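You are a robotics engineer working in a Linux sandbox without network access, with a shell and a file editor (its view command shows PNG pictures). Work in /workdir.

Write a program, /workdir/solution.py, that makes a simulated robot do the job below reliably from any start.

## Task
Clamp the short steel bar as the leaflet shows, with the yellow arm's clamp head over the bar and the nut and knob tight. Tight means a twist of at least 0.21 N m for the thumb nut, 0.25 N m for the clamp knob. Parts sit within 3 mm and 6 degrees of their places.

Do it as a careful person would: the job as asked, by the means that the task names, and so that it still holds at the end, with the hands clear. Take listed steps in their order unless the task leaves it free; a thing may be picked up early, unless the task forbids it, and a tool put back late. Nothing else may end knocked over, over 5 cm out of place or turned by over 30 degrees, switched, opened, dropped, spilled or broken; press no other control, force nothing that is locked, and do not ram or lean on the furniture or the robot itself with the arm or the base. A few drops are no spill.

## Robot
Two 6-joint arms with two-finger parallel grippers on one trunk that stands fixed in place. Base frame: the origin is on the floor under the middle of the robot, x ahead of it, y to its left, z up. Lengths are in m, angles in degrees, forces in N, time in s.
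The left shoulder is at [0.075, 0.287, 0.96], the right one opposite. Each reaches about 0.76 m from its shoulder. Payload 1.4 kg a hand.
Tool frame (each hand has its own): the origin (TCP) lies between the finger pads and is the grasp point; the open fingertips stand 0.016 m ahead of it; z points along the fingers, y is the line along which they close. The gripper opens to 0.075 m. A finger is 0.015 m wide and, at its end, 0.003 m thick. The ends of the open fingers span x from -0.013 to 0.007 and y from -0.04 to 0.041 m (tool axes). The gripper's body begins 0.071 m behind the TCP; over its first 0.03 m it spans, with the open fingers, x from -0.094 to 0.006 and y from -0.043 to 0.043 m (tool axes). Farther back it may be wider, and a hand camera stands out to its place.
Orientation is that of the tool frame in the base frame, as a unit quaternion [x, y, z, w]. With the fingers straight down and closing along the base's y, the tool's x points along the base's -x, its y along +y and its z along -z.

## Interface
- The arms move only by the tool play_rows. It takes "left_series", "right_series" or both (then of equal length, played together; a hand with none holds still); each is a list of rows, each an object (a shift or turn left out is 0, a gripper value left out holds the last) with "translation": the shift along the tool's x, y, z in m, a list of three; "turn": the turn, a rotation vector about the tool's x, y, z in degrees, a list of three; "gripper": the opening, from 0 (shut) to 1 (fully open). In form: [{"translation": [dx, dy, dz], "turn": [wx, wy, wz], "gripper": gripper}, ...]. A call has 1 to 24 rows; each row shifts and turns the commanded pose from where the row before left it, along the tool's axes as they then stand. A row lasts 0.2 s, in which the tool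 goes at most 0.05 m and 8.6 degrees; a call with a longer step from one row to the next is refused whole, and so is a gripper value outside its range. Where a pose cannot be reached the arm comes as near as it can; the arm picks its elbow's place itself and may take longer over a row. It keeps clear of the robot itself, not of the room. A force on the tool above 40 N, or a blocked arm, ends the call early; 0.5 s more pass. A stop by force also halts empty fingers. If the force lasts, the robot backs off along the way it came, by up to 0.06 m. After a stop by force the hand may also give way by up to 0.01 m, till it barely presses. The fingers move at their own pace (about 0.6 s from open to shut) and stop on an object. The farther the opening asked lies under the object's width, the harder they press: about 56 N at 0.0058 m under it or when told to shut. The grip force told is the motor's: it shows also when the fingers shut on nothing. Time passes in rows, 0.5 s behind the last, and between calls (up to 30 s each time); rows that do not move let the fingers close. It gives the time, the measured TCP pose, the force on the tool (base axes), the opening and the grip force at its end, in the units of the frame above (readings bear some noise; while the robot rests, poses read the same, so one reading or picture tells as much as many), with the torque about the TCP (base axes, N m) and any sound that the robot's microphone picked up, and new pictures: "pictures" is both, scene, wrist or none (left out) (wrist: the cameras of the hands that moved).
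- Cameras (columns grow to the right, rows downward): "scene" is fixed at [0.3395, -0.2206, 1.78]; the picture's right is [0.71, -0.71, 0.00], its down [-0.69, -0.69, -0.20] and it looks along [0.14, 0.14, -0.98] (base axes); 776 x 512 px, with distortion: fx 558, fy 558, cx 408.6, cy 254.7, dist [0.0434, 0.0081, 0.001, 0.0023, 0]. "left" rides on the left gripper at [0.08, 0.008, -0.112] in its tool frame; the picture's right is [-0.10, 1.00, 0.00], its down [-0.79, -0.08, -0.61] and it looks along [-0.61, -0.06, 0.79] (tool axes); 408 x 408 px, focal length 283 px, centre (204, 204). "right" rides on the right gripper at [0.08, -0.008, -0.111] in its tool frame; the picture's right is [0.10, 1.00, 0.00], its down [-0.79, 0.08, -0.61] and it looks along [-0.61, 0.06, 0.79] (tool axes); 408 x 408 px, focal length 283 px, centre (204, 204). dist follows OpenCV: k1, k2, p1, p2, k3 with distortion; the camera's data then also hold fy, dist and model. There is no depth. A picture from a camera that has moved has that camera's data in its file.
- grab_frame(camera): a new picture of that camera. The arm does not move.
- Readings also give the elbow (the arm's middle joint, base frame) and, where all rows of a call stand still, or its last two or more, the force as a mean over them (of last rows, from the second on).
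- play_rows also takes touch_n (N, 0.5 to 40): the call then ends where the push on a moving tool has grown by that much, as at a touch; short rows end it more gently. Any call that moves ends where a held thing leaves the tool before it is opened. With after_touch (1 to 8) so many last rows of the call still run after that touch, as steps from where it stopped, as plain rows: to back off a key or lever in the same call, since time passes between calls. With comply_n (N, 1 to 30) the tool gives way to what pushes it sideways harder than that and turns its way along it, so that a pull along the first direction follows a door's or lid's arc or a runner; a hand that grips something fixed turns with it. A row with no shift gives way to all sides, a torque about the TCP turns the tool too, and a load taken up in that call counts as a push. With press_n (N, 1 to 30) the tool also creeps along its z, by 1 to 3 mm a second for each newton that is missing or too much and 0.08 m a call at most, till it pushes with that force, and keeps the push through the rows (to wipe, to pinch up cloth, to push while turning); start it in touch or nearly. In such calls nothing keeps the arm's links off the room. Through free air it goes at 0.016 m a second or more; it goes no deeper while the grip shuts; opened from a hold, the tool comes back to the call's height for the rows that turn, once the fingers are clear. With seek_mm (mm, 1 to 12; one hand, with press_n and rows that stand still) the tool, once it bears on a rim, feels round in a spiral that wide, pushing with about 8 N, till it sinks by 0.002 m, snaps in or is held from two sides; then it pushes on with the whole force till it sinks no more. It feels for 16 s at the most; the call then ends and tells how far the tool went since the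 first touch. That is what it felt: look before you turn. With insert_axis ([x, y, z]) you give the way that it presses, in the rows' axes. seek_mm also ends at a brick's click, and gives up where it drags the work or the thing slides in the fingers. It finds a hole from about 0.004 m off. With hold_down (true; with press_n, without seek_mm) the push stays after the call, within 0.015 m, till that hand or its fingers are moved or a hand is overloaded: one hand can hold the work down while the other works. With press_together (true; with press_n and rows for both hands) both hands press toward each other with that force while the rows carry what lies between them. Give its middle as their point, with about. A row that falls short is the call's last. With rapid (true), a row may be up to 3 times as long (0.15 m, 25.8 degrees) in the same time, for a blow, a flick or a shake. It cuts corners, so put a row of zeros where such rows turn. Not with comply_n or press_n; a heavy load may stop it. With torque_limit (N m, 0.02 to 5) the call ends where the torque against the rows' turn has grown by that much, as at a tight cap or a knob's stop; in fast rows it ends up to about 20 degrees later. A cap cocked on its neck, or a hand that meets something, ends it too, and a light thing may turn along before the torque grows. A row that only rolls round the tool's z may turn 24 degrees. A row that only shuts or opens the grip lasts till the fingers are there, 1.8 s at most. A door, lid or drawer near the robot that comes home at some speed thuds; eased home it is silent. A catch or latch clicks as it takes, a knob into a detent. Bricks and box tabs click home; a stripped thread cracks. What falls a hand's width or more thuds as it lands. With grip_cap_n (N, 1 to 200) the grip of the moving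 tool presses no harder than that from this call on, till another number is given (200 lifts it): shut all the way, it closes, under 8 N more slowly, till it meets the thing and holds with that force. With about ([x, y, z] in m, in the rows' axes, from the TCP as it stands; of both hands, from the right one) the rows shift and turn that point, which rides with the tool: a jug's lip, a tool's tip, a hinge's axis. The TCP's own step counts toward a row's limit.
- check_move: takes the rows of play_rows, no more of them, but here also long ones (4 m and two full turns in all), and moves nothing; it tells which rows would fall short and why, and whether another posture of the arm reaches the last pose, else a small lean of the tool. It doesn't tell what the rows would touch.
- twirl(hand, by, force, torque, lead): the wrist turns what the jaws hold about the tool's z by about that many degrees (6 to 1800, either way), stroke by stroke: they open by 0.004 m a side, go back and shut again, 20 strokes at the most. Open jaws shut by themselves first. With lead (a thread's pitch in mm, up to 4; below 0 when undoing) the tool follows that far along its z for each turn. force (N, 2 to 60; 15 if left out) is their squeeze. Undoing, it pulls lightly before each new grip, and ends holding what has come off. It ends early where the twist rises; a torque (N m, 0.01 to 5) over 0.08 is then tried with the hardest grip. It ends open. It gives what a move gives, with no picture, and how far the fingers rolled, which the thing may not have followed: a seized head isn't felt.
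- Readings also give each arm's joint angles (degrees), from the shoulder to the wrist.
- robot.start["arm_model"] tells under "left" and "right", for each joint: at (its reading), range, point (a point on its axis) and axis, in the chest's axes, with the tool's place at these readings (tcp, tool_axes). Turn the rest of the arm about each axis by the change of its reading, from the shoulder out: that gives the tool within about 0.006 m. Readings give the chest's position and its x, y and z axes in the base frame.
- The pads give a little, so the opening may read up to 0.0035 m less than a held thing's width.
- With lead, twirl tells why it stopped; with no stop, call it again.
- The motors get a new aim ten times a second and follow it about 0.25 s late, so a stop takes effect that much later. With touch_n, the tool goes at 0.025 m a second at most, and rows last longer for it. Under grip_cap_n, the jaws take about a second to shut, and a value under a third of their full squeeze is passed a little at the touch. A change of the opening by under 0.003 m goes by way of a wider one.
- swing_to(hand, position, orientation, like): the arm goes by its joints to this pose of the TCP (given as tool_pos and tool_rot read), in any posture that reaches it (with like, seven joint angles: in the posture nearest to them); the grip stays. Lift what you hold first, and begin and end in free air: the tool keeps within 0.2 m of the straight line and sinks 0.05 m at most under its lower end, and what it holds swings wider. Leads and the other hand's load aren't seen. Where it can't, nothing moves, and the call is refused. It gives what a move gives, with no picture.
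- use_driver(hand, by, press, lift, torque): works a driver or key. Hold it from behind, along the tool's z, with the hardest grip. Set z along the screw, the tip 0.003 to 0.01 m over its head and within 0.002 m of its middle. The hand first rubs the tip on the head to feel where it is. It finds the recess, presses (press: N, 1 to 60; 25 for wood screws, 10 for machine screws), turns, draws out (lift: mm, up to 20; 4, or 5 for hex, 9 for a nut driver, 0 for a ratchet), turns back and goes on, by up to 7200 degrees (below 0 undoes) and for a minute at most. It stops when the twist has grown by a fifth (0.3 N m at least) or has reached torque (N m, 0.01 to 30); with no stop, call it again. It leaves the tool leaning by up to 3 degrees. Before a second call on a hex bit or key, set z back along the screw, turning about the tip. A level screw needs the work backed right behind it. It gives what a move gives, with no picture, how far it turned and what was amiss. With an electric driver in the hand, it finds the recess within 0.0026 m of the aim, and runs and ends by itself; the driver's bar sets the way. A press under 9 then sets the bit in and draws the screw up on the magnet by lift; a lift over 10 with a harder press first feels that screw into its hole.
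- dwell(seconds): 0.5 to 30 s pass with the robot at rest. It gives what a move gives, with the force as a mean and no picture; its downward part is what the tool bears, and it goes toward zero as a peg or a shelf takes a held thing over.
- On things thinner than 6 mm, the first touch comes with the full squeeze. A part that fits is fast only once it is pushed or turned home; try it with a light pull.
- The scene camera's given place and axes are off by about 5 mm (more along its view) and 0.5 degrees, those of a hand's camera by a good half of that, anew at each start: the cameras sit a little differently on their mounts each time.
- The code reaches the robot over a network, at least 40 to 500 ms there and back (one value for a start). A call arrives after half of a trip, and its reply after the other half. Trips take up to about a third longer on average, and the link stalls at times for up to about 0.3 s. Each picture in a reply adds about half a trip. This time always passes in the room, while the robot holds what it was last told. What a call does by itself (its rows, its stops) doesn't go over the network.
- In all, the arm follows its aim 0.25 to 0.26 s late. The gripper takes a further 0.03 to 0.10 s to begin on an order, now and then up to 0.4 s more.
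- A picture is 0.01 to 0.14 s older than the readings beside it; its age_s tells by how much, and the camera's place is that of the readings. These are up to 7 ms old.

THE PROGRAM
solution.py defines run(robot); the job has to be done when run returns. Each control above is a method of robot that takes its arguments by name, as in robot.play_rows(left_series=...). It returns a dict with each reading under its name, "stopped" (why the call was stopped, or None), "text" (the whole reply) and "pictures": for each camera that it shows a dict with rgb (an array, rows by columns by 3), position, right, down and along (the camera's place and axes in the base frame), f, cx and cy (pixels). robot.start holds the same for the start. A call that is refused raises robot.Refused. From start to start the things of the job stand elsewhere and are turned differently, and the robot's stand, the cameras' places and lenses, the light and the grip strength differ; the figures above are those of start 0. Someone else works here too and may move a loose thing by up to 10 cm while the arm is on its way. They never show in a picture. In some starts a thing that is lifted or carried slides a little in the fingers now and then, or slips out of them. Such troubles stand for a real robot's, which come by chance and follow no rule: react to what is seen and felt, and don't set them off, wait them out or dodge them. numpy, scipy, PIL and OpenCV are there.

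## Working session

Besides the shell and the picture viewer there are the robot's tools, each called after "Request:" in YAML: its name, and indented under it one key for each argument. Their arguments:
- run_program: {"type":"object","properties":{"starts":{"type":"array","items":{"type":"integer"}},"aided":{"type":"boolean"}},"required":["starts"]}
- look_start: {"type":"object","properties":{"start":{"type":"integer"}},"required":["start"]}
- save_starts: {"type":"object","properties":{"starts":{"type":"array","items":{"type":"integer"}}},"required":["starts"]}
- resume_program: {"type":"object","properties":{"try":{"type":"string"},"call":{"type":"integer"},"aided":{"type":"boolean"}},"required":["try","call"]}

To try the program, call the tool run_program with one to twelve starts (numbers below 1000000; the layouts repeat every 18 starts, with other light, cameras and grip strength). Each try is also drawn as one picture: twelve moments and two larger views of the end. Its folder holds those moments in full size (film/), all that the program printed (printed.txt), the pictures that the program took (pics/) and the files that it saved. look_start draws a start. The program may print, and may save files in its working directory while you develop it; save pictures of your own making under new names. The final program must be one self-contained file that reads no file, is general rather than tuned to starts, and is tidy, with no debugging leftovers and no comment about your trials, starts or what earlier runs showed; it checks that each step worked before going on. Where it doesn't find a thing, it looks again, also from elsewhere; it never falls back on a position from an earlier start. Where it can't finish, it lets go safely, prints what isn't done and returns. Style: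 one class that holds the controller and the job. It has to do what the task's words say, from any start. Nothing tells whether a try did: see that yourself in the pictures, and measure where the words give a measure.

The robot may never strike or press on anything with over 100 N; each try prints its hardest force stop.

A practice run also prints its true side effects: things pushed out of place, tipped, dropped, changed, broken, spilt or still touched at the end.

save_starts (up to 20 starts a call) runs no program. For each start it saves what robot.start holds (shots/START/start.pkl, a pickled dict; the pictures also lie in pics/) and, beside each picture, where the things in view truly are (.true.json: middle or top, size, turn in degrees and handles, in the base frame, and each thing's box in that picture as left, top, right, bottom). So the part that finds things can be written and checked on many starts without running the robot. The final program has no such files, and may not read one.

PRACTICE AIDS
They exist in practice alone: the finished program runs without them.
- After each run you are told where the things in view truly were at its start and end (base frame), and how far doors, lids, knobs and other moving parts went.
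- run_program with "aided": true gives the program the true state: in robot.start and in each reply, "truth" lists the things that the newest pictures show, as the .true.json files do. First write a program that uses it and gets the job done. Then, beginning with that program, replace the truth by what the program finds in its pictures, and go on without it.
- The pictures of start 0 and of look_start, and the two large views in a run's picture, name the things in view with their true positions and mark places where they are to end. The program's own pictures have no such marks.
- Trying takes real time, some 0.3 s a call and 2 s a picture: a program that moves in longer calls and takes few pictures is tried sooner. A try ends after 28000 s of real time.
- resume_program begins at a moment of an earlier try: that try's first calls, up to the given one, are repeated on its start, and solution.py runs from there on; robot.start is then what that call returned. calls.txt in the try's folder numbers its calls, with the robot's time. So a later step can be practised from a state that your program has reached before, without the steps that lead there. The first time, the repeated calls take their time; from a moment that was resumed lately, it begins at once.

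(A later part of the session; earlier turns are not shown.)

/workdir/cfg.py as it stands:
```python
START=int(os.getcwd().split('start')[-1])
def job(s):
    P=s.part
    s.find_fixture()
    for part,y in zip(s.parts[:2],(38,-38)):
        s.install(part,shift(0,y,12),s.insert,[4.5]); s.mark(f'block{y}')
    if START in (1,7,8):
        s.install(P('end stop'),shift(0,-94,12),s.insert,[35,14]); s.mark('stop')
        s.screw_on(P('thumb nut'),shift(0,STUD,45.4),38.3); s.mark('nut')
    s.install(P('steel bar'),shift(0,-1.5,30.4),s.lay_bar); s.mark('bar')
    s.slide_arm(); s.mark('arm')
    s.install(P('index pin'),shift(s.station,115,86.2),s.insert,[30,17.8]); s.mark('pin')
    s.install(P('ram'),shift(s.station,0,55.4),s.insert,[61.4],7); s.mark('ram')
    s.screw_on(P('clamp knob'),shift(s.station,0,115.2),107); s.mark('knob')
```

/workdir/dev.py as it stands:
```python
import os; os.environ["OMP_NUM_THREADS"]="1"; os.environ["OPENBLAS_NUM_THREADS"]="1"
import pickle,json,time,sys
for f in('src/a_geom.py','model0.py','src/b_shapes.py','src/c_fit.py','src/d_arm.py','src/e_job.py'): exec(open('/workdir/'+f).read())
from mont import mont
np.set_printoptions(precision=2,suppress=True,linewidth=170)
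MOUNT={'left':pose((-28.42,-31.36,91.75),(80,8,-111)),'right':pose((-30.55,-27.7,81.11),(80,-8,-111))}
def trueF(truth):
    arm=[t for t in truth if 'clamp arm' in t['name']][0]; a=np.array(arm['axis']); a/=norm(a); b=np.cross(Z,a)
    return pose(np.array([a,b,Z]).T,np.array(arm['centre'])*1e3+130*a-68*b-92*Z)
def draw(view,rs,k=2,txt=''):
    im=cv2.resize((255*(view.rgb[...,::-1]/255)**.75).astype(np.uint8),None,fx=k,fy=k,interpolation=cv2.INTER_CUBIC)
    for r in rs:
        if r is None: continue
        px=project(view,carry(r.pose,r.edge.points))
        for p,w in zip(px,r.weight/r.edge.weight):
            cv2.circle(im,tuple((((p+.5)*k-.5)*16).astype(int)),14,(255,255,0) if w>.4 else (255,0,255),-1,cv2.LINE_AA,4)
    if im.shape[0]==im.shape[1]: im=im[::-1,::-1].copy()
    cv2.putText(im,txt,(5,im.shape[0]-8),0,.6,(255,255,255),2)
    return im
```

View /workdir/v/a.png

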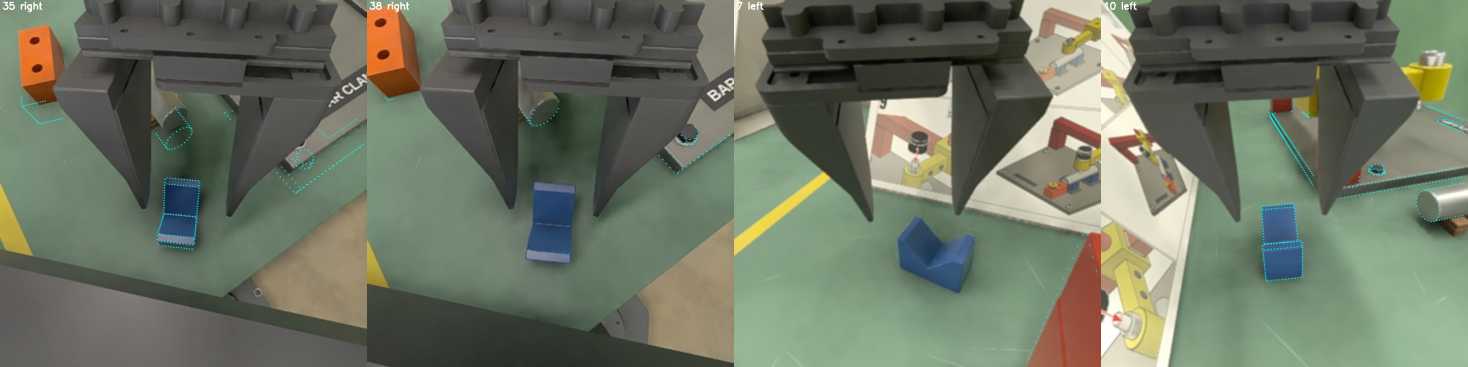

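```bash
cd /workdir && ls && wc -l src/* harness.py cfg.py && cat src/a*.py
```

```text
__pycache__
ba.py
base.py
cams.pkl
cfg.py
col.py
crop.py
dev.py
e.py
fing.pkl
g.py
guard.pkl
harness.py
kin.py
lay.py
m
model0.py
mont.py
o
obs.pkl
pics
rect.py
runs
shots
sm
solution.py
src
start0
t.py
t10.py
t11.py
t12.py
t13.py
t14.py
t15.py
t2.py
t3.py
t4.py
t5.py
t6.py
t7.py
t8.py
t9.py
tq
v
zoom.py
  148 src/a_geom.py
  108 src/b_shapes.py
  256 src/c_fit.py
   62 src/d_arm.py
  897 src/e_job.py
  153 harness.py
   14 cfg.py
 1638 total
"""Builds the bar clamp as its leaflet shows.

Lengths are in mm and angles in degrees.  A pose is a 4 x 4 matrix; a twist is a small turn followed
by a small shift, six numbers in the axes of the pose that it changes.
"""
from contextlib import suppress
from types import SimpleNamespace as Record

import cv2
import numpy as np
from numpy.linalg import inv, norm
from scipy.ndimage import gaussian_filter1d
from scipy.optimize import least_squares
from scipy.spatial import ConvexHull
from scipy.spatial.transform import Rotation

X, Y, Z = np.eye(3)


# ---------------------------------------------------------------- poses

def pose(turn=(0, 0, 0), at=(0, 0, 0)):
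    """A pose from a rotation (matrix or vector) and a place."""
    T = np.eye(4)
    T[:3, :3] = turn if np.ndim(turn) == 2 else cv2.Rodrigues(np.radians(np.array(turn, float)))[0]
    T[:3, 3] = at
    return T


def shift(x=0.0, y=0.0, z=0.0):
    return pose(at=(x, y, z))


def twisted(T, twist):
    return T @ pose(twist[:3], twist[3:])


def twist_between(A, B):
    D = inv(A) @ B
    return np.r_[Rotation.from_matrix(D[:3, :3]).as_rotvec(degrees=True), D[:3, 3]]


def carry(T, points):
    """Points given in the frame T, or in each of a stack of frames."""
    turned_points = np.asarray(points, float) @ np.swapaxes(T[..., :3, :3], -1, -2)
    return turned_points + (T[:3, 3] if T.ndim == 2 else T[..., None, :3, 3])


def adjoint(T):
    """Takes twists in the axes of T to the axes that T is given in."""
    R = T[:3, :3]
    return np.block([[R, np.zeros((3, 3))], [np.radians(np.cross(T[:3, 3], R.T).T), R]])


def spread(turn, move, about=np.eye(4)):
    """The covariance of a twist that scatters so much in the axes of the pose `about`."""
    A = adjoint(about)
    return A @ np.diag(np.r_[np.ones(3) * turn, np.ones(3) * move] ** 2) @ A.T


def heading(vector):
    return np.degrees(np.arctan2(vector[1], vector[0]))


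def wrapped(angle, period=360):
    return (angle + period / 2) % period - period / 2


def lattice(*axes):
    return np.stack(np.meshgrid(*axes, indexing="ij"), -1).reshape(-1, len(axes)).astype(float)


# ---------------------------------------------------------------- convex solids

def solid(corners, colour, step=3.0):
    """The hull of some corners, with its faces and with points along its edges."""
    corners = np.asarray(corners, float)
    hull = ConvexHull(corners)
    _, first, face = np.unique(hull.equations.round(4) + 0.0, axis=0, return_index=True, return_inverse=True)
    face = face.ravel()
    points, tangents, sides = [], [], []
    for i, (triangle, neighbours) in enumerate(zip(hull.simplices, hull.neighbors)):
        for k, j in enumerate(neighbours):
            if face[i] < face[j]:
                a, b = corners[np.delete(triangle, k)]
                n = max(1, round(norm(b - a) / step))
                points += [a + (b - a) * (m + 0.5) / n for m in range(n)]
                tangents += [(b - a) / norm(b - a)] * n
                sides += [(face[i], face[j])] * n
    planes, sides = hull.equations[first], np.array(sides)
    middle = (corners.min(0) + corners.max(0)) / 2
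    return Record(corners=corners, colour=colour, planes=planes, middle=middle, half=corners.max(0) - middle,
                  radius=norm(corners - middle, axis=1).max(), points=np.array(points),
                  tangents=np.array(tangents), sides=sides,
                  sharp=(planes[sides[:, 0], :3] * planes[sides[:, 1], :3]).sum(1) < 0.85)


def box(xs, ys, zs, colour, step=3.0):
    return solid(lattice(xs, ys, zs), colour, step)


def turned(profile, colour, at=(0, 0), lying=False, facets=24):
    """A round solid from (radius, height) pairs, upright or lying along y."""
    angle = np.arange(facets) * 2 * np.pi / facets
    corners = np.vstack([np.c_[at[0] + 1.005 * r * np.cos(angle), at[1] + 1.005 * r * np.sin(angle),
                               np.full(facets, h)] for r, h in profile])
    return solid(corners[:, [0, 2, 1]] if lying else corners, colour, 2.5)


def disc(radius, height, colour, at=(0, 0)):
    """A flat round mark, as the mouth of a hole."""
    return turned([(radius, height - 0.3), (radius, height + 0.05)], colour, at, facets=16)


def cast(bodies, rays):
    """Follows rays from the camera into (solids, pose) pairs: depth, colour and normal of the first hit."""
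    depth = np.full(len(rays), np.inf)
    colours = np.full(len(rays), "", object)
    normals = np.zeros((len(rays), 3))
    length = norm(rays, axis=1)
    for solids, T in bodies:
        eye, local = inv(T)[:3, 3], rays @ T[:3, :3]
        for s in solids:
            to = s.middle - eye
            near = np.flatnonzero(to @ to - (np.maximum(local @ to, 0) / length) ** 2 < s.radius ** 2)
            if len(near):
                slope = local[near] @ s.planes[:, :3].T + 1e-12
                reach = -(s.planes[:, :3] @ eye + s.planes[:, 3]) / slope
                entries = np.where(slope < 0, reach, -np.inf)
                entry = entries.max(1)
                hit = (entry < np.where(slope > 0, reach, np.inf).min(1)) & (entry > 1) & (entry < depth[near])
                depth[near[hit]], colours[near[hit]] = entry[hit], s.colour
                normals[near[hit]] = s.planes[entries[hit].argmax(1), :3] @ T[:3, :3].T
    return depth, colours, normals


def room(points, bodies):
    """How far points lie outside the boxes round the solids of (solids, pose) pairs."""
    flat, least = points.reshape(-1, 3), np.full(points.size // 3, 90.0)
    for solids, T in bodies:
        local = carry(inv(T), flat)
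        low, high = local.min(0) - 90, local.max(0) + 90
        for s in solids:
            if (s.middle + s.half > low).all() and (s.middle - s.half < high).all():
                x, y, z = (np.abs(local - s.middle) - s.half).T
                outside = np.sqrt(np.maximum(x, 0) ** 2 + np.maximum(y, 0) ** 2 + np.maximum(z, 0) ** 2)
                least = np.minimum(least, outside + np.minimum(np.maximum(np.maximum(x, y), z), 0))
    return least.reshape(points.shape[:-1])
```

```bash
cd /workdir && cat src/b*.py
```

```text
# ---------------------------------------------------------------- what the things look like
# The fixture's frame lies on the table under the clamp head's working place: x along the bridge, y toward it.
# A part's frame lies in the middle of its underside.

COLOURS = {"": (70, 85, 64), "plate": (95, 88, 73), "red": (138, 38, 20), "yellow": (175, 150, 8),
           "white": (175, 160, 135), "dark": (42, 40, 36), "steel": (140, 135, 113), "wood": (122, 88, 50),
           "blue": (30, 60, 100), "orange": (185, 70, 20), "brass": (150, 110, 30), "cherry": (170, 43, 26),
           "hand": (45, 43, 40), "finger": (55, 52, 48), "hole": (0, 0, 0)}
PLATE_TOP, PARKED, PIN_HOLE, DOWEL, STUD = 12, -130.2, 115.2, -78, -110
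HANDLE = (0, 55, 92)


def fixture_solids():
    solids = [box((-190, 90), (-135, 135), (0, PLATE_TOP), "plate", 4),
              box((-142.6, -57.7), (-115.3, -95.4), (11, 12.1), "dark"),
              turned([(3.5, 11), (3.5, 25), (2.5, 26)], "steel", (0, DOWEL), facets=16),
              turned([(3.85, 11), (3.85, 46), (2.85, 47)], "steel", (0, STUD), facets=16),
              box((-190, 90), (100.1, 130.3), (78.6, 104), "red", 4), disc(4.5, 104, "hole", (0, PIN_HOLE))]
    solids += [box(xs, (100.1, 130.3), (11, 79.6), "red", 4) for xs in ((-190, -160.3), (60.3, 90))]
    for x, y in lattice((-172.5, 72.5), (-117.5, 70)):
        solids += [turned([(8.3, 11), (8.3, 13)], "white", (x, y), facets=16),
                   solid([(x + 6.7 * np.cos(a), y + 6.7 * np.sin(a), z)
                          for a in np.radians(np.arange(40, 400, 60)) for z in (12, 17.6)], "dark")]
    for side in (-1, 1):
        solids.append(box((24.3 * side, 27.9 * side), (99.9, 130.5), (79.6, 104.2), "white"))
        for y in (-38, 38):
            solids += [box((23.15 * side, 27.8 * side), (y - 17.7, y + 17.7), (11, 16.4), "plate"),
                       box((-27.8, 27.8), (y + 13.15 * side, y + 17.7 * side), (11, 16.4), "plate")]
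    return solids


def carriage_solids(x=0):
    return [box((x - 23.9, x + 23.9), (91.5, 139), (71, 116.2), "yellow"), disc(4.5, 116.2, "hole", (x, PIN_HOLE)),
            box((x - 11.4, x + 11.4), (10, 100), (79.5, 101.4), "yellow"),
            turned([(19.8, 72.8), (19.8, 104.5)], "yellow", (x, 0), facets=32),
            turned([(11.85, 103.5), (11.85, 115.3), (10.35, 116.8)], "steel", (x, 0)), disc(8.4, 116.8, "hole", (x, 0))]


def finger_solids(opening, colour, pad=0):
    """Both fingers in the tool's frame, made thicker all round by `pad`."""
    levels = [(16.3 + pad, -6, 5.3, 3), (-13.3, -27.7, 7.6, 6.6), (-49.9, -45, 11.6, 17.7), (-70, -60, 14, 24)]
    return [solid([(x, side * (opening / 2 + y), z) for z, back, front, thick in pair
                   for x in (back - pad, front + pad) for y in (-pad, thick + pad)], colour, 2 + 50 * pad)
            for side in (-1, 1) for pair in zip(levels, levels[1:])]


FIXTURE, CARRIAGE = fixture_solids(), carriage_solids()
BENCH = [box((-2000, 2000), (-2000, 2000), (-100, 0), "", 2000)]
TRUNK = [box((-300, x), ys, (791, z), "hand", 2000)
         for x, ys, z in ((155, (-419, 419), 859), (100, (245, 335), 1020), (100, (-335, -245), 1020))]
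HAND = [box((-100, 115), (-70, 70), (-260, 20), "", 2000)]
STAGING = [(-75, -65), (-135, -75), (-245, -120), (-330, -50), (145, -85), (145, 75)]
PALM = [box((-100, 14), (-75, 75), (-105, -63), "hand", 200)]
PAD = np.array([-1.5, 0, 8])
LEANS = (*range(-40, 40, 10), *range(40, 65, 4))


def hand_balls(opening):
    """Balls (x, y, z, radius) that take in a hand with its camera and wrist, in the tool's frame."""
    fingers = [(x, side * (opening / 2 + thick / 2), z, radius)
               for z, back, front, thick, radius in ((15, -4.5, 4, 3, 2), (8, -10, 4.5, 4, 3), (0, -15, 4, 5, 4),
                                                     (-12, -23, 4, 7, 6), (-25, -28, 4, 11, 9), (-40, -33, 3, 15, 13))
               for x in np.linspace(back, front, 3) for side in (-1, 1)]
    fingers += [(x, side * (opening / 2 + 11), -57, 14) for x in range(-78, 6, 20) for side in (-1, 1)]
    palm = [(*p, 18) for p in lattice(range(-80, 0, 24), (-28, 0, 28), (-80,))]
    stalk = [(x, 0, -120, 13) for x in (15, 40, 62)] + [(87, y, -120, 15) for y in (-7, 7)]
    wrist = [(-44, 0, z, radius) for z, radius in ((-115, 36), (-150, 44), (-190, 48), (-235, 48))]
    return np.array(fingers + palm + stalk + wrist)


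def grip(point, closing, lean, width):
    """A way to hold a part: the pads at a point, closing level along a heading, the fingers leaning from upright."""
    tool = pose(Z * (closing - 90), point) @ pose(Y * (180 - lean)) @ pose(at=-PAD)
    return Record(tool=tool, lean=lean, width=width, point=np.array(point, float))


def kind(colour, weight, solids, turns, rests, styles, raised=0):
    """A kind of part: the turns that leave it looking the same, the ways it can lie, and the ways to hold it."""
    corners = np.vstack([s.corners for s in solids])
    low, high = corners.min(0), corners.max(0)
    rests = [shift(z=raised)] + [shift(z=-carry(pose(turn), corners)[:, 2].min()) @ pose(turn) for turn in rests]
    grips = [grip(point, closing, lean, width) for point, closing, width in styles for lean in LEANS]
    return Record(colour=colour, weight=weight, solids=solids, turns=np.array(turns), rests=rests, grips=grips,
                  middle=(low + high) / 2, size=high - low, corners=corners, round=len(turns) == 36,
                  contrast=0.5 if colour == "steel" else 1)


def part_kinds():
    halves, rounds = [pose(), pose(Z * 180)], [pose(Z * a) for a in range(0, 360, 10)]
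    rolls = [shift(z=12.5) @ pose(Y * a) @ shift(z=-12.5) @ half for a in range(0, 360, 15) for half in halves]
    vee = [solid([(side * x, y, z) for y in (-12.2, 12.2)
                  for x, z in ((0, 0.5), (22.2, 0.5), (22.2, 29.9), (17.6, 29.9), (0, 12.3))], "blue", 2) for side in (-1, 1)]
    stop = [box((-14, 14), (-32, 32), (0, 26), "orange", 2)] + [disc(4.9, 26, "hole", (0, y)) for y in (-16, 16)]
    nut = [turned([(13.7, 4.2), (13.7, 15)], "brass"), turned([(8, 0), (8, 4.5)], "brass"), disc(4.4, 15, "hole")]
    bar = [turned([(12.45, -59.7), (12.45, 59.7)], "steel", (0, 12.5), lying=True)]
    pin = [turned([(9.8, 30), (10.8, 31), (10.8, 48), (8.8, 50)], "cherry"),
           turned([(2.9, 0), (3.9, 1.5), (3.9, 31)], "steel", facets=16)]
    ram = [turned([(6, 0), (7, 1), (7, 71), (6, 72)], "steel", facets=16)]
    knob = [turned([(20, 0), (20, 20)], "dark", facets=32), turned([(18.8, 19), (18.8, 27.3)], "dark", facets=32)]
    return {"vee block": kind("blue", 1.8, vee, halves, [X * 90, Y * 90, X * 180],
                              [((0, 0, 18), 0, 45), ((14, 0, 18), 90, 25), ((-14, 0, 18), 90, 25)]),
            "end stop": kind("orange", 2.0, stop, halves, [Y * 90, X * 90], [((0, 0, 15), 0, 28), ((0, 16, 17), 0, 28), ((0, -16, 17), 0, 28), ((0, 0, 17), 90, 64)]),
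            "thumb nut": kind("brass", 0.6, nut, rounds, [X * 90], [((0, 0, 11.5), 0, 27), ((0, 0, 15), 0, 27)]),
            "steel bar": kind("steel", 4.5, bar, rolls, [0 * Z], [((0, 0, 12.5), 0, 25)], raised=7.7),
            "index pin": kind("cherry", 0.3, pin, rounds, [X * 90, X * 180], [((0, 0, 43), 0, 22)]),
            "ram": kind("steel", 0.8, ram, rounds, [X * 90], [((0, 0, 66), 0, 14)]),
            "clamp knob": kind("dark", 0.6, knob, rounds, [X * 90], [((0, 0, 14), 0, 40), ((0, 0, 24), 0, 40)]),
            "holder": kind("wood", 0, [box((-50, 50), (-16, 16), (0, 32), "wood")], halves, [], [])}
```

```bash
cd /workdir && cat src/c*.py src/d*.py
```

```text
# ---------------------------------------------------------------- fitting shapes to pictures

EDGE_NOISE = 1.0  # pixels
SIZE_NOISE = 0.2  # mm that a body may look larger or smaller than it is, and so nearer or farther


def view_of(picture):
    """A picture with its lens distortion taken out, and the camera's pose as the robot tells it."""
    f, centre = picture["f"], np.array([picture["cx"], picture["cy"]]) - 0.5
    rgb = np.ascontiguousarray(picture["rgb"])
    if "dist" in picture:
        lens = np.array([[f, 0, centre[0]], [0, picture["fy"], centre[1]], [0, 0, 1]])
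        plain = np.array([[f, 0, centre[0]], [0, f, centre[1]], [0, 0, 1]])
        rgb = cv2.undistort(rgb, lens, np.array(picture["dist"], float), None, plain)
    axes = Rotation.from_matrix(np.c_[picture["right"], picture["down"], picture["along"]]).as_matrix()
    return Record(rgb=cv2.GaussianBlur(rgb.astype(np.float32), (0, 0), 0.6), f=f, centre=centre,
                  size=np.array(rgb.shape[1::-1]), told=pose(axes, 1000 * np.array(picture["position"])))


def project(view, points):
    return points[..., :2] / np.maximum(points[..., 2:], 1) * view.f + view.centre


def rays_through(view, pixels):
    return np.c_[(pixels - view.centre) / view.f, np.ones(len(pixels))]


def within(view, pixels, margin=0):
    return ((pixels >= margin) & (pixels <= view.size - 1 - margin)).all(-1)


def sample(image, pixels):
    pixels = pixels.astype(np.float32)
    return cv2.remap(image, pixels[..., 0], pixels[..., 1], cv2.INTER_LINEAR, borderMode=cv2.BORDER_REPLICATE)


def tone(rgb):
    """Log colour as brightness, red against green, and blue against both."""
    return np.log(rgb + 12) @ np.array([[0.5, 1.2, -0.5], [0.6, -1.2, -0.5], [0.2, 0.0, 1.0]], np.float32)


def flow(view, T, points):
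    """Pixels of a body's points, and how they move with a twist of the body."""
    c = carry(T, points)
    lens = np.zeros((len(c), 2, 3))
    lens[:, 0, 0] = lens[:, 1, 1] = view.f / c[:, 2]
    lens[:, :, 2] = -view.f * c[:, :2] / c[:, 2:] ** 2
    along = lens @ T[:3, :3]
    return project(view, c), np.concatenate([np.radians(np.cross(points[:, None], along)), along], 2)


def outline(view, solids, T, others, up):
    """The edge points of a body that a camera can see, with the step of colour to expect at each."""
    eye = inv(T)[:3, 3]
    keep = []
    for s in solids:
        facing = (s.planes[:, :3] @ eye + s.planes[:, 3] > 0)[s.sides]
        keep.append((facing[:, 0] != facing[:, 1]) | (s.sharp & facing[:, 0]))
    index = np.flatnonzero(np.concatenate(keep))
    points, tangents = (np.vstack([getattr(s, k) for s in solids])[index] for k in ("points", "tangents"))
    c = carry(T, points)
    pixels = project(view, c)
    along = project(view, carry(T, points + tangents)) - pixels
    ok = np.flatnonzero((c[:, 2] > 20) & within(view, pixels, 4) & (norm(along, axis=1) * c[:, 2] > 0.2 * view.f))
    index, points, c, pixels, along = index[ok], points[ok], c[ok], pixels[ok], along[ok]
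    across = along[:, ::-1] * (1, -1) / norm(along, axis=1)[:, None]
    probes = np.vstack([pixels + k * across for k in (0, -1, 1, -3, 3)])
    depth, colours, normals = cast([(solids, T)] + others, rays_through(view, probes))
    colours, light = colours.reshape(5, -1), (normals @ up).reshape(5, -1)
    light[colours == ""] = 1
    shades = np.array([COLOURS[k] for k in colours[1:3].ravel()]).reshape(2, -1, 3) * (0.55 + 0.45 * light[1:3, :, None])
    shades = tone(np.where((colours[1:3] == "hole")[..., None], 0.35 * shades[::-1], shades))
    step = shades[1] - shades[0]
    normals = normals.reshape(5, -1, 3)
    grazing = ((normals[1:3] * c).sum(2) > -0.4 * norm(c, axis=1)) & (colours[1:3] != "")
    unsure = (norm(step, axis=1) < 0.2) | (grazing | np.isin(colours[1:3], ("steel", "finger"))).any(0)
    step[norm(step, axis=1) < 0.2] = X
    ok = ((depth[:len(c)] > c[:, 2] - 0.8) & ~(colours == "hand").any(0)
          & ((colours[1] != colours[2]) | ((normals[1] * normals[2]).sum(1) < 0.8)))
    return Record(index=index[ok], points=points[ok], across=across[ok], unsure=unsure[ok],
                  step=step[ok], colours=colours[1:3, ok],
                  weight=np.minimum(1, norm(along[ok], axis=1) * 0.75))


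def likeness(steps, expected, unsure):
    """From 0 to 1: how well steps of colour that are seen agree with those expected."""
    size = norm(steps, axis=-1)
    trust = np.where(norm(expected[..., 1:], axis=-1, keepdims=True) > 0.15, np.float32([0.25, 1, 1]), np.float32(1))
    steps, expected = steps * trust, expected * trust
    cosine = (steps * expected).sum(-1) / (norm(steps, axis=-1) * norm(expected, axis=-1) + 1e-6)
    cosine = np.where(unsure, np.maximum(np.maximum(cosine, -0.85 * cosine), 0.7), np.maximum(cosine, 0.3))
    return cosine ** 3 * size ** 2 / (size ** 2 + 0.12 ** 2)


def edges_near(view, edge, pixels, reach):
    """Looks across each edge point for steps in the picture: their offsets and their likeness."""
    offsets = np.arange(-reach - 2, reach + 2.01, 0.5)
    line = pixels[:, None] + offsets[:, None] * edge.across[:, None]
    beside = edge.across[:, None, ::-1] * (1, -1)
    profile = sum(sample(view.rgb, line + k * beside) for k in (-1.2, 0, 1.2)) / 3
    slope = norm(profile[:, 4:] - profile[:, :-4], axis=2)
    before, peak, after = slope[:, :-2], slope[:, 1:-1], slope[:, 2:]
    tones = tone(profile)
    score = likeness(tones[:, 6:] - tones[:, :-6], edge.step[:, None], edge.unsure[:, None])
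    score *= (peak > before) & (peak >= after)
    found = offsets[3:-3] + 0.25 * np.clip((after - before) / (2 * peak - before - after + 1e-9), -1, 1)
    best = np.argsort(-score, 1)[:, :max(2, int(reach // 2))]
    return np.take_along_axis(found, best, 1), np.take_along_axis(score, best, 1)


def refine(view, edge, T, prior, firmness, widths):
    """Draws a body's edges onto those in the picture, looking less and less widely."""
    for width in widths:
        pixels, motion = flow(view, T, edge.points)
        J = np.einsum("ni,nij->nj", edge.across, motion)
        found, score = edges_near(view, edge, pixels, np.ceil(2.5 * width))
        off, twist = twist_between(prior, T), np.zeros(6)
        away = edge.points.mean(0) - inv(T)[:3, 3]
        depth = np.r_[0, 0, 0, away] * SIZE_NOISE / norm(edge.points.std(0))
        for _ in range(4):
            miss = found - (J @ twist)[:, None]
            belief = score * np.exp(-0.5 * (miss / width) ** 2)
            total = belief.sum(1)
            aim = (belief * found).sum(1) / (total + 1e-9)
            weight = edge.weight * total / (total + 0.25)
            info = (J.T * weight) @ J / (EDGE_NOISE * max(1, width)) ** 2
            pull = (J.T * weight) @ aim / (EDGE_NOISE * max(1, width)) ** 2
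            blur = np.eye(6) - np.outer(info @ depth, depth) / (1 + depth @ info @ depth)
            info, pull = blur @ info, blur @ pull
            twist = np.linalg.solve(info + firmness, pull - firmness @ off)
        T = twisted(T, twist)
    off = off + twist
    matched = edge.weight @ belief.max(1)
    return Record(pose=T, info=info, matched=matched, share=matched / edge.weight.sum(), edge=edge,
                  merit=matched - off @ firmness @ off, aim=aim - J @ twist, weight=weight)


def likely_poses(view, edge, T, covariance, count):
    """Tries many poses round T against a blurred chart of the picture's edges and gives the best few."""
    pick = np.unique(np.linspace(0, len(edge.points) - 1, 300).astype(int))
    pixels, motion = flow(view, T, edge.points[pick])
    tones = cv2.resize(tone(view.rgb), None, fx=0.5, fy=0.5, interpolation=cv2.INTER_AREA)
    low = np.maximum((pixels.min(0) / 2 - 40).astype(int), 0)
    high = (pixels.max(0) / 2 + 40).astype(int)
    slopes = [cv2.Sobel(tones[low[1]:high[1], low[0]:high[0]], -1, *d, ksize=1) for d in ((1, 0), (0, 1))]
    sector = np.round(np.arctan2(edge.across[pick, 1], edge.across[pick, 0]) / (np.pi / 6))
    trend = np.sign(edge.step[pick]) * (np.abs(edge.step[pick]) > (0.35, 0.18, 0.3))
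    _, first, kind = np.unique(np.c_[sector % 12, trend, edge.unsure[pick]], axis=0, return_index=True,
                               return_inverse=True)
    charts = []
    for k in pick[first]:
        cos, sin = edge.across[k].tolist()
        steps, side = cos * slopes[0] + sin * slopes[1], cos * slopes[1] - sin * slopes[0]
        power = (steps ** 2).sum(2)
        chart = likeness(steps, edge.step[k].astype(np.float32), edge.unsure[k]) \
            * (power / (power + (side ** 2).sum(2) + 1e-6)) ** 3
        chart = cv2.GaussianBlur(cv2.dilate(chart.astype(np.float32), np.ones((3, 3))), (0, 0), 1.0)
        charts.append(np.pad(chart - cv2.blur(chart, (15, 15)) * 0.7, 1))
    charts, firmness = np.array(charts), inv(covariance)

    def merit(twists):
        at = ((pixels + np.einsum("nij,kj->kni", motion, twists, optimize=True)) / 2 - low + 1.25).astype(int)
        at = np.clip(at, 0, np.array(charts.shape[:0:-1]) - 1)
        return charts[kind.ravel(), at[..., 1], at[..., 0]] @ edge.weight[pick] \
            - 0.3 * ((twists @ firmness) * twists).sum(1)

    draw, root = np.random.default_rng(0), np.linalg.cholesky(covariance)
    twists = 1.3 * draw.standard_normal((4000, 6)) @ root.T
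    grain = np.linalg.cholesky(inv(firmness + np.einsum("nij,nik->jk", motion, motion) / len(pick) / 3 ** 2))
    twists = twists[np.argsort(-merit(twists))[:40]]
    for scale in (1, 0.8, 0.6, 0.4):
        tries = twists[:, None] + scale * draw.standard_normal((40, 30, 6)) @ grain.T
        tries[:, 0] = twists
        twists = tries[np.arange(40), merit(tries.reshape(-1, 6)).reshape(40, 30).argmax(1)]
    chosen = []
    for twist in twists[np.argsort(-merit(twists))]:
        if len(chosen) < count and all(norm(motion @ (twist - other), axis=1).mean() > 3 for other in chosen):
            chosen.append(twist)
    return [twisted(T, twist) for twist in chosen]


def fit(view, solids, prior, covariance, others, up, search=0):
    """The pose of a body in the camera's axes, near a prior one; None if too little of it is in view."""
    edge, firmness = outline(view, solids, prior, others, up), inv(covariance)
    if len(edge.points) < 8:
        return None
    starts = [prior] + (likely_poses(view, edge, prior, covariance, search) if search else [])
    best = max((refine(view, edge, T, prior, firmness, (4, 2.5, 1.5, 1)) for T in starts), key=lambda r: r.merit)
    edge = outline(view, solids, best.pose, others, up)
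    if len(edge.points) < 8:
        return None
    return refine(view, edge, best.pose, prior, firmness, (2, 1.2, 0.8))


# ---------------------------------------------------------------- telling things by colour

HUES = {"table": (-0.27, -0.03), "grey": (0.02, -0.02), "blue": (-0.5, 0.6), "red": (1.3, -0.85),
        "yellow": (0.14, -2.0), "brass": (0.18, -1.05), "orange": (0.9, -1.15), "wood": (0.33, -0.5)}


def colour_masks(view):
    """Which pixels show which colour; the grey of the gripper at the picture's lower edge sets the balance."""
    tones = tone(view.rgb)
    hue = tones[..., 1:] - np.median(tones[-40:, 130:-130, 1:], axis=(0, 1))
    nearest = norm(hue[:, :, None] - np.float32(list(HUES.values())), axis=-1).argmin(-1)
    masks = {name: nearest == i for i, name in enumerate(HUES)}
    ground = np.median(tones[..., 0][masks["table"]]) if masks["table"].sum() > 500 else np.median(tones[..., 0])
    masks["dark"] = (masks["grey"] | masks["table"]) & (tones[..., 0] < ground - 0.7)
    masks["bright"] = masks["grey"] & (tones[..., 0] > ground + 0.6)
    masks["steel"] = masks["grey"]
    masks["cherry"] = masks["red"] | masks["orange"]
    return masks


def silhouette(view, bodies, grow=0):
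    """The pixels that (solids, pose) pairs cover."""
    mask = np.zeros(view.size[::-1], np.uint8)
    for solids, T in bodies:
        for s in solids:
            corners = carry(T, s.points if len(s.points) > 24 else s.corners)
            if (corners[:, 2] > 10).sum() > 2:
                pixels = np.clip(project(view, corners[corners[:, 2] > 10]), -5000, 5000)
                cv2.fillConvexPoly(mask, cv2.convexHull(pixels.round().astype(np.int32)), 1)
    return cv2.dilate(mask, np.ones((2 * grow + 1,) * 2, np.uint8)) > 0


def on_level(view, camera, pixels, height):
    """Where the rays through pixels meet a level plane; far away for those that rise."""
    rays = rays_through(view, pixels) @ camera[:3, :3].T
    return camera[:3, 3] + rays * ((height - camera[2, 3]) / np.minimum(rays[:, 2:], -1e-3))


def guess_fixture(view, masks, camera):
    """The level pose that lays the red bridge, the yellow arm and the grey plate best on their colours, and how well."""
    rows, columns = np.nonzero(masks["red"])
    seeds = np.unique((on_level(view, camera, np.c_[columns, rows], 95)[:, :2] / 10).round(), axis=0) * 10
    seeds = seeds[norm(seeds - camera[:2, 3], axis=1) < 700]
    if not len(seeds):
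        return 0, None
    seeds = seeds[::1 + len(seeds) // 200]
    marks = [("red", 2, lattice(np.r_[-175, -90:90:25], (PIN_HOLE,), (92,))),
             ("red", -1, lattice(range(-175, 90, 40), (PIN_HOLE - 60, PIN_HOLE + 50), (104,))),
             ("yellow", 3, lattice((PARKED,), range(0, 130, 20), (92,))),
             ("grey", 0.5, lattice(range(-170, 90, 60), (-120, -70, -20), (PLATE_TOP,))),
             ("table", 0.5, lattice((-215, 115), range(-120, 90, 50), (0,)))]
    turns = np.array([pose(Z * yaw) @ shift(-x, -PIN_HOLE) for yaw in range(0, 360, 5) for x in (-70, 40)])
    poses = np.repeat(turns[None], len(seeds), 0)
    poses[..., :2, 3] += seeds[:, None]
    poses, score = poses.reshape(-1, 4, 4), 0
    for colour, weight, points in marks:
        chart = cv2.GaussianBlur(np.pad(masks[colour].astype(np.float32), 1), (0, 0), 2.5)
        pixels = np.clip(project(view, carry(inv(camera) @ poses, points)) + 1.5, 0, view.size + 1).astype(int)
        score = score + weight * (chart[pixels[..., 1], pixels[..., 0]] * within(view, pixels - 1)).sum(1)
    return score.max(), poses[score.argmax()]
# ---------------------------------------------------------------- an arm's geometry

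AXES = np.array([Z, Y, Y, Y, X, Z])
LINKS = np.array([(20, 0, 0), (0, 0, 264), (0, 0, 252.25), (0, 0, 73.7), (0, 0, 0), (44, 0, 166.4)])
SPINS = [np.pad(np.cross(np.eye(3), axis), (0, 1)) for axis in AXES]
REACHES = [pose(at=link) for link in LINKS]
SOFTNESS = np.degrees(1 / np.array([80, 80, 80, 14, 11, 10]))  # degrees that a joint gives for each N m
FRICTION = np.array([0.25, 0.9, 0.7, 0.6, 0.4, 0.35])  # degrees that a moving joint trails its aim
RANGES = np.array([(-140, 140), (-85, 115), (0, 158), (-72, 99), (-85, 85), (-115, 115)])


def frames(angles):
    """From the shoulder: the frame of each joint and, last, that of the tool; also for a stack of postures."""
    turn = np.radians(np.asarray(angles, float).T)[..., None, None]
    chain = [np.broadcast_to(np.eye(4), turn.shape[1:-2] + (4, 4))]
    for spin, link, angle in zip(SPINS, REACHES, turn):
        chain.append(chain[-1] @ (np.eye(4) + np.sin(angle) * spin + (1 - np.cos(angle)) * (spin @ spin)) @ link)
    return np.array(chain)


def angles_for(T):
    """The joint angles for tool poses given from the shoulder; a pose out of reach gives a straight elbow."""
    x, z = T[..., :3, 0], T[..., :3, 2]
    wrist = T[..., :3, 3] - T[..., :3, :3] @ LINKS[5]
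    swing = np.arctan2(wrist[..., 1], wrist[..., 0])
    out = np.stack([np.cos(swing), np.sin(swing), 0 * swing], -1)
    pitch = np.arctan2((z * out).sum(-1), z[..., 2]) % (2 * np.pi)
    upper, fore, short = LINKS[1:4, 2]
    r = (wrist * out).sum(-1) - LINKS[0, 0] - short * np.sin(pitch)
    h = wrist[..., 2] - short * np.cos(pitch)
    elbow = np.arccos(np.clip((r * r + h * h - upper ** 2 - fore ** 2) / (2 * upper * fore), -1, 1))
    lift = np.arctan2(r, h) - np.arctan2(fore * np.sin(elbow), upper + fore * np.cos(elbow))
    unrolled = np.cos(pitch)[..., None] * out - np.sin(pitch)[..., None] * Z
    return np.degrees(np.stack([swing, lift, elbow, pitch - lift - elbow, np.arcsin(np.cross(z, out)[..., 2]),
                                np.arctan2((np.cross(unrolled, x) * z).sum(-1), (unrolled * x).sum(-1))], -1))


def off_body(tools):
    """How far tool poses, as the robot reads them, are from those that it refuses for meeting its own body."""
    balls = hand_balls(75)
    return (room(carry(tools, balls[:, :3]), [(TRUNK, np.eye(4))]) - balls[:, 3]).min(-1)


def jacobian(chain):
    """The twist of the tool for a degree of each joint."""
    tool = inv(chain[-1])
    return np.array([adjoint(tool @ joint)[:, :3] @ axis for joint, axis in zip(chain, AXES)]).T


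def leverage(chain, force, torque=0 * Z):
    """The torque on each joint, in N m, of a force and a torque at the tool, both in the shoulder's axes."""
    axes, arms = np.einsum("nij,nj->ni", chain[:6, :3, :3], AXES), (chain[6, :3, 3] - chain[:6, :3, 3]) / 1000
    return (axes * (np.cross(arms, force) + torque)).sum(1)


def rows_between(A, B):
    """As few rows as will take the tool from one pose to another."""
    whole = twist_between(A, B)
    count = 1 + int(max(norm(whole[:3]) / 8.4, norm(whole[3:]) / 49))
    poses = [twisted(A, whole * i / count) for i in range(count + 1)]
    twists = [twist_between(*pair) for pair in zip(poses, poses[1:])]
    return [{"turn": twist[:3].tolist(), "translation": (twist[3:] / 1000).tolist()} for twist in twists]
```

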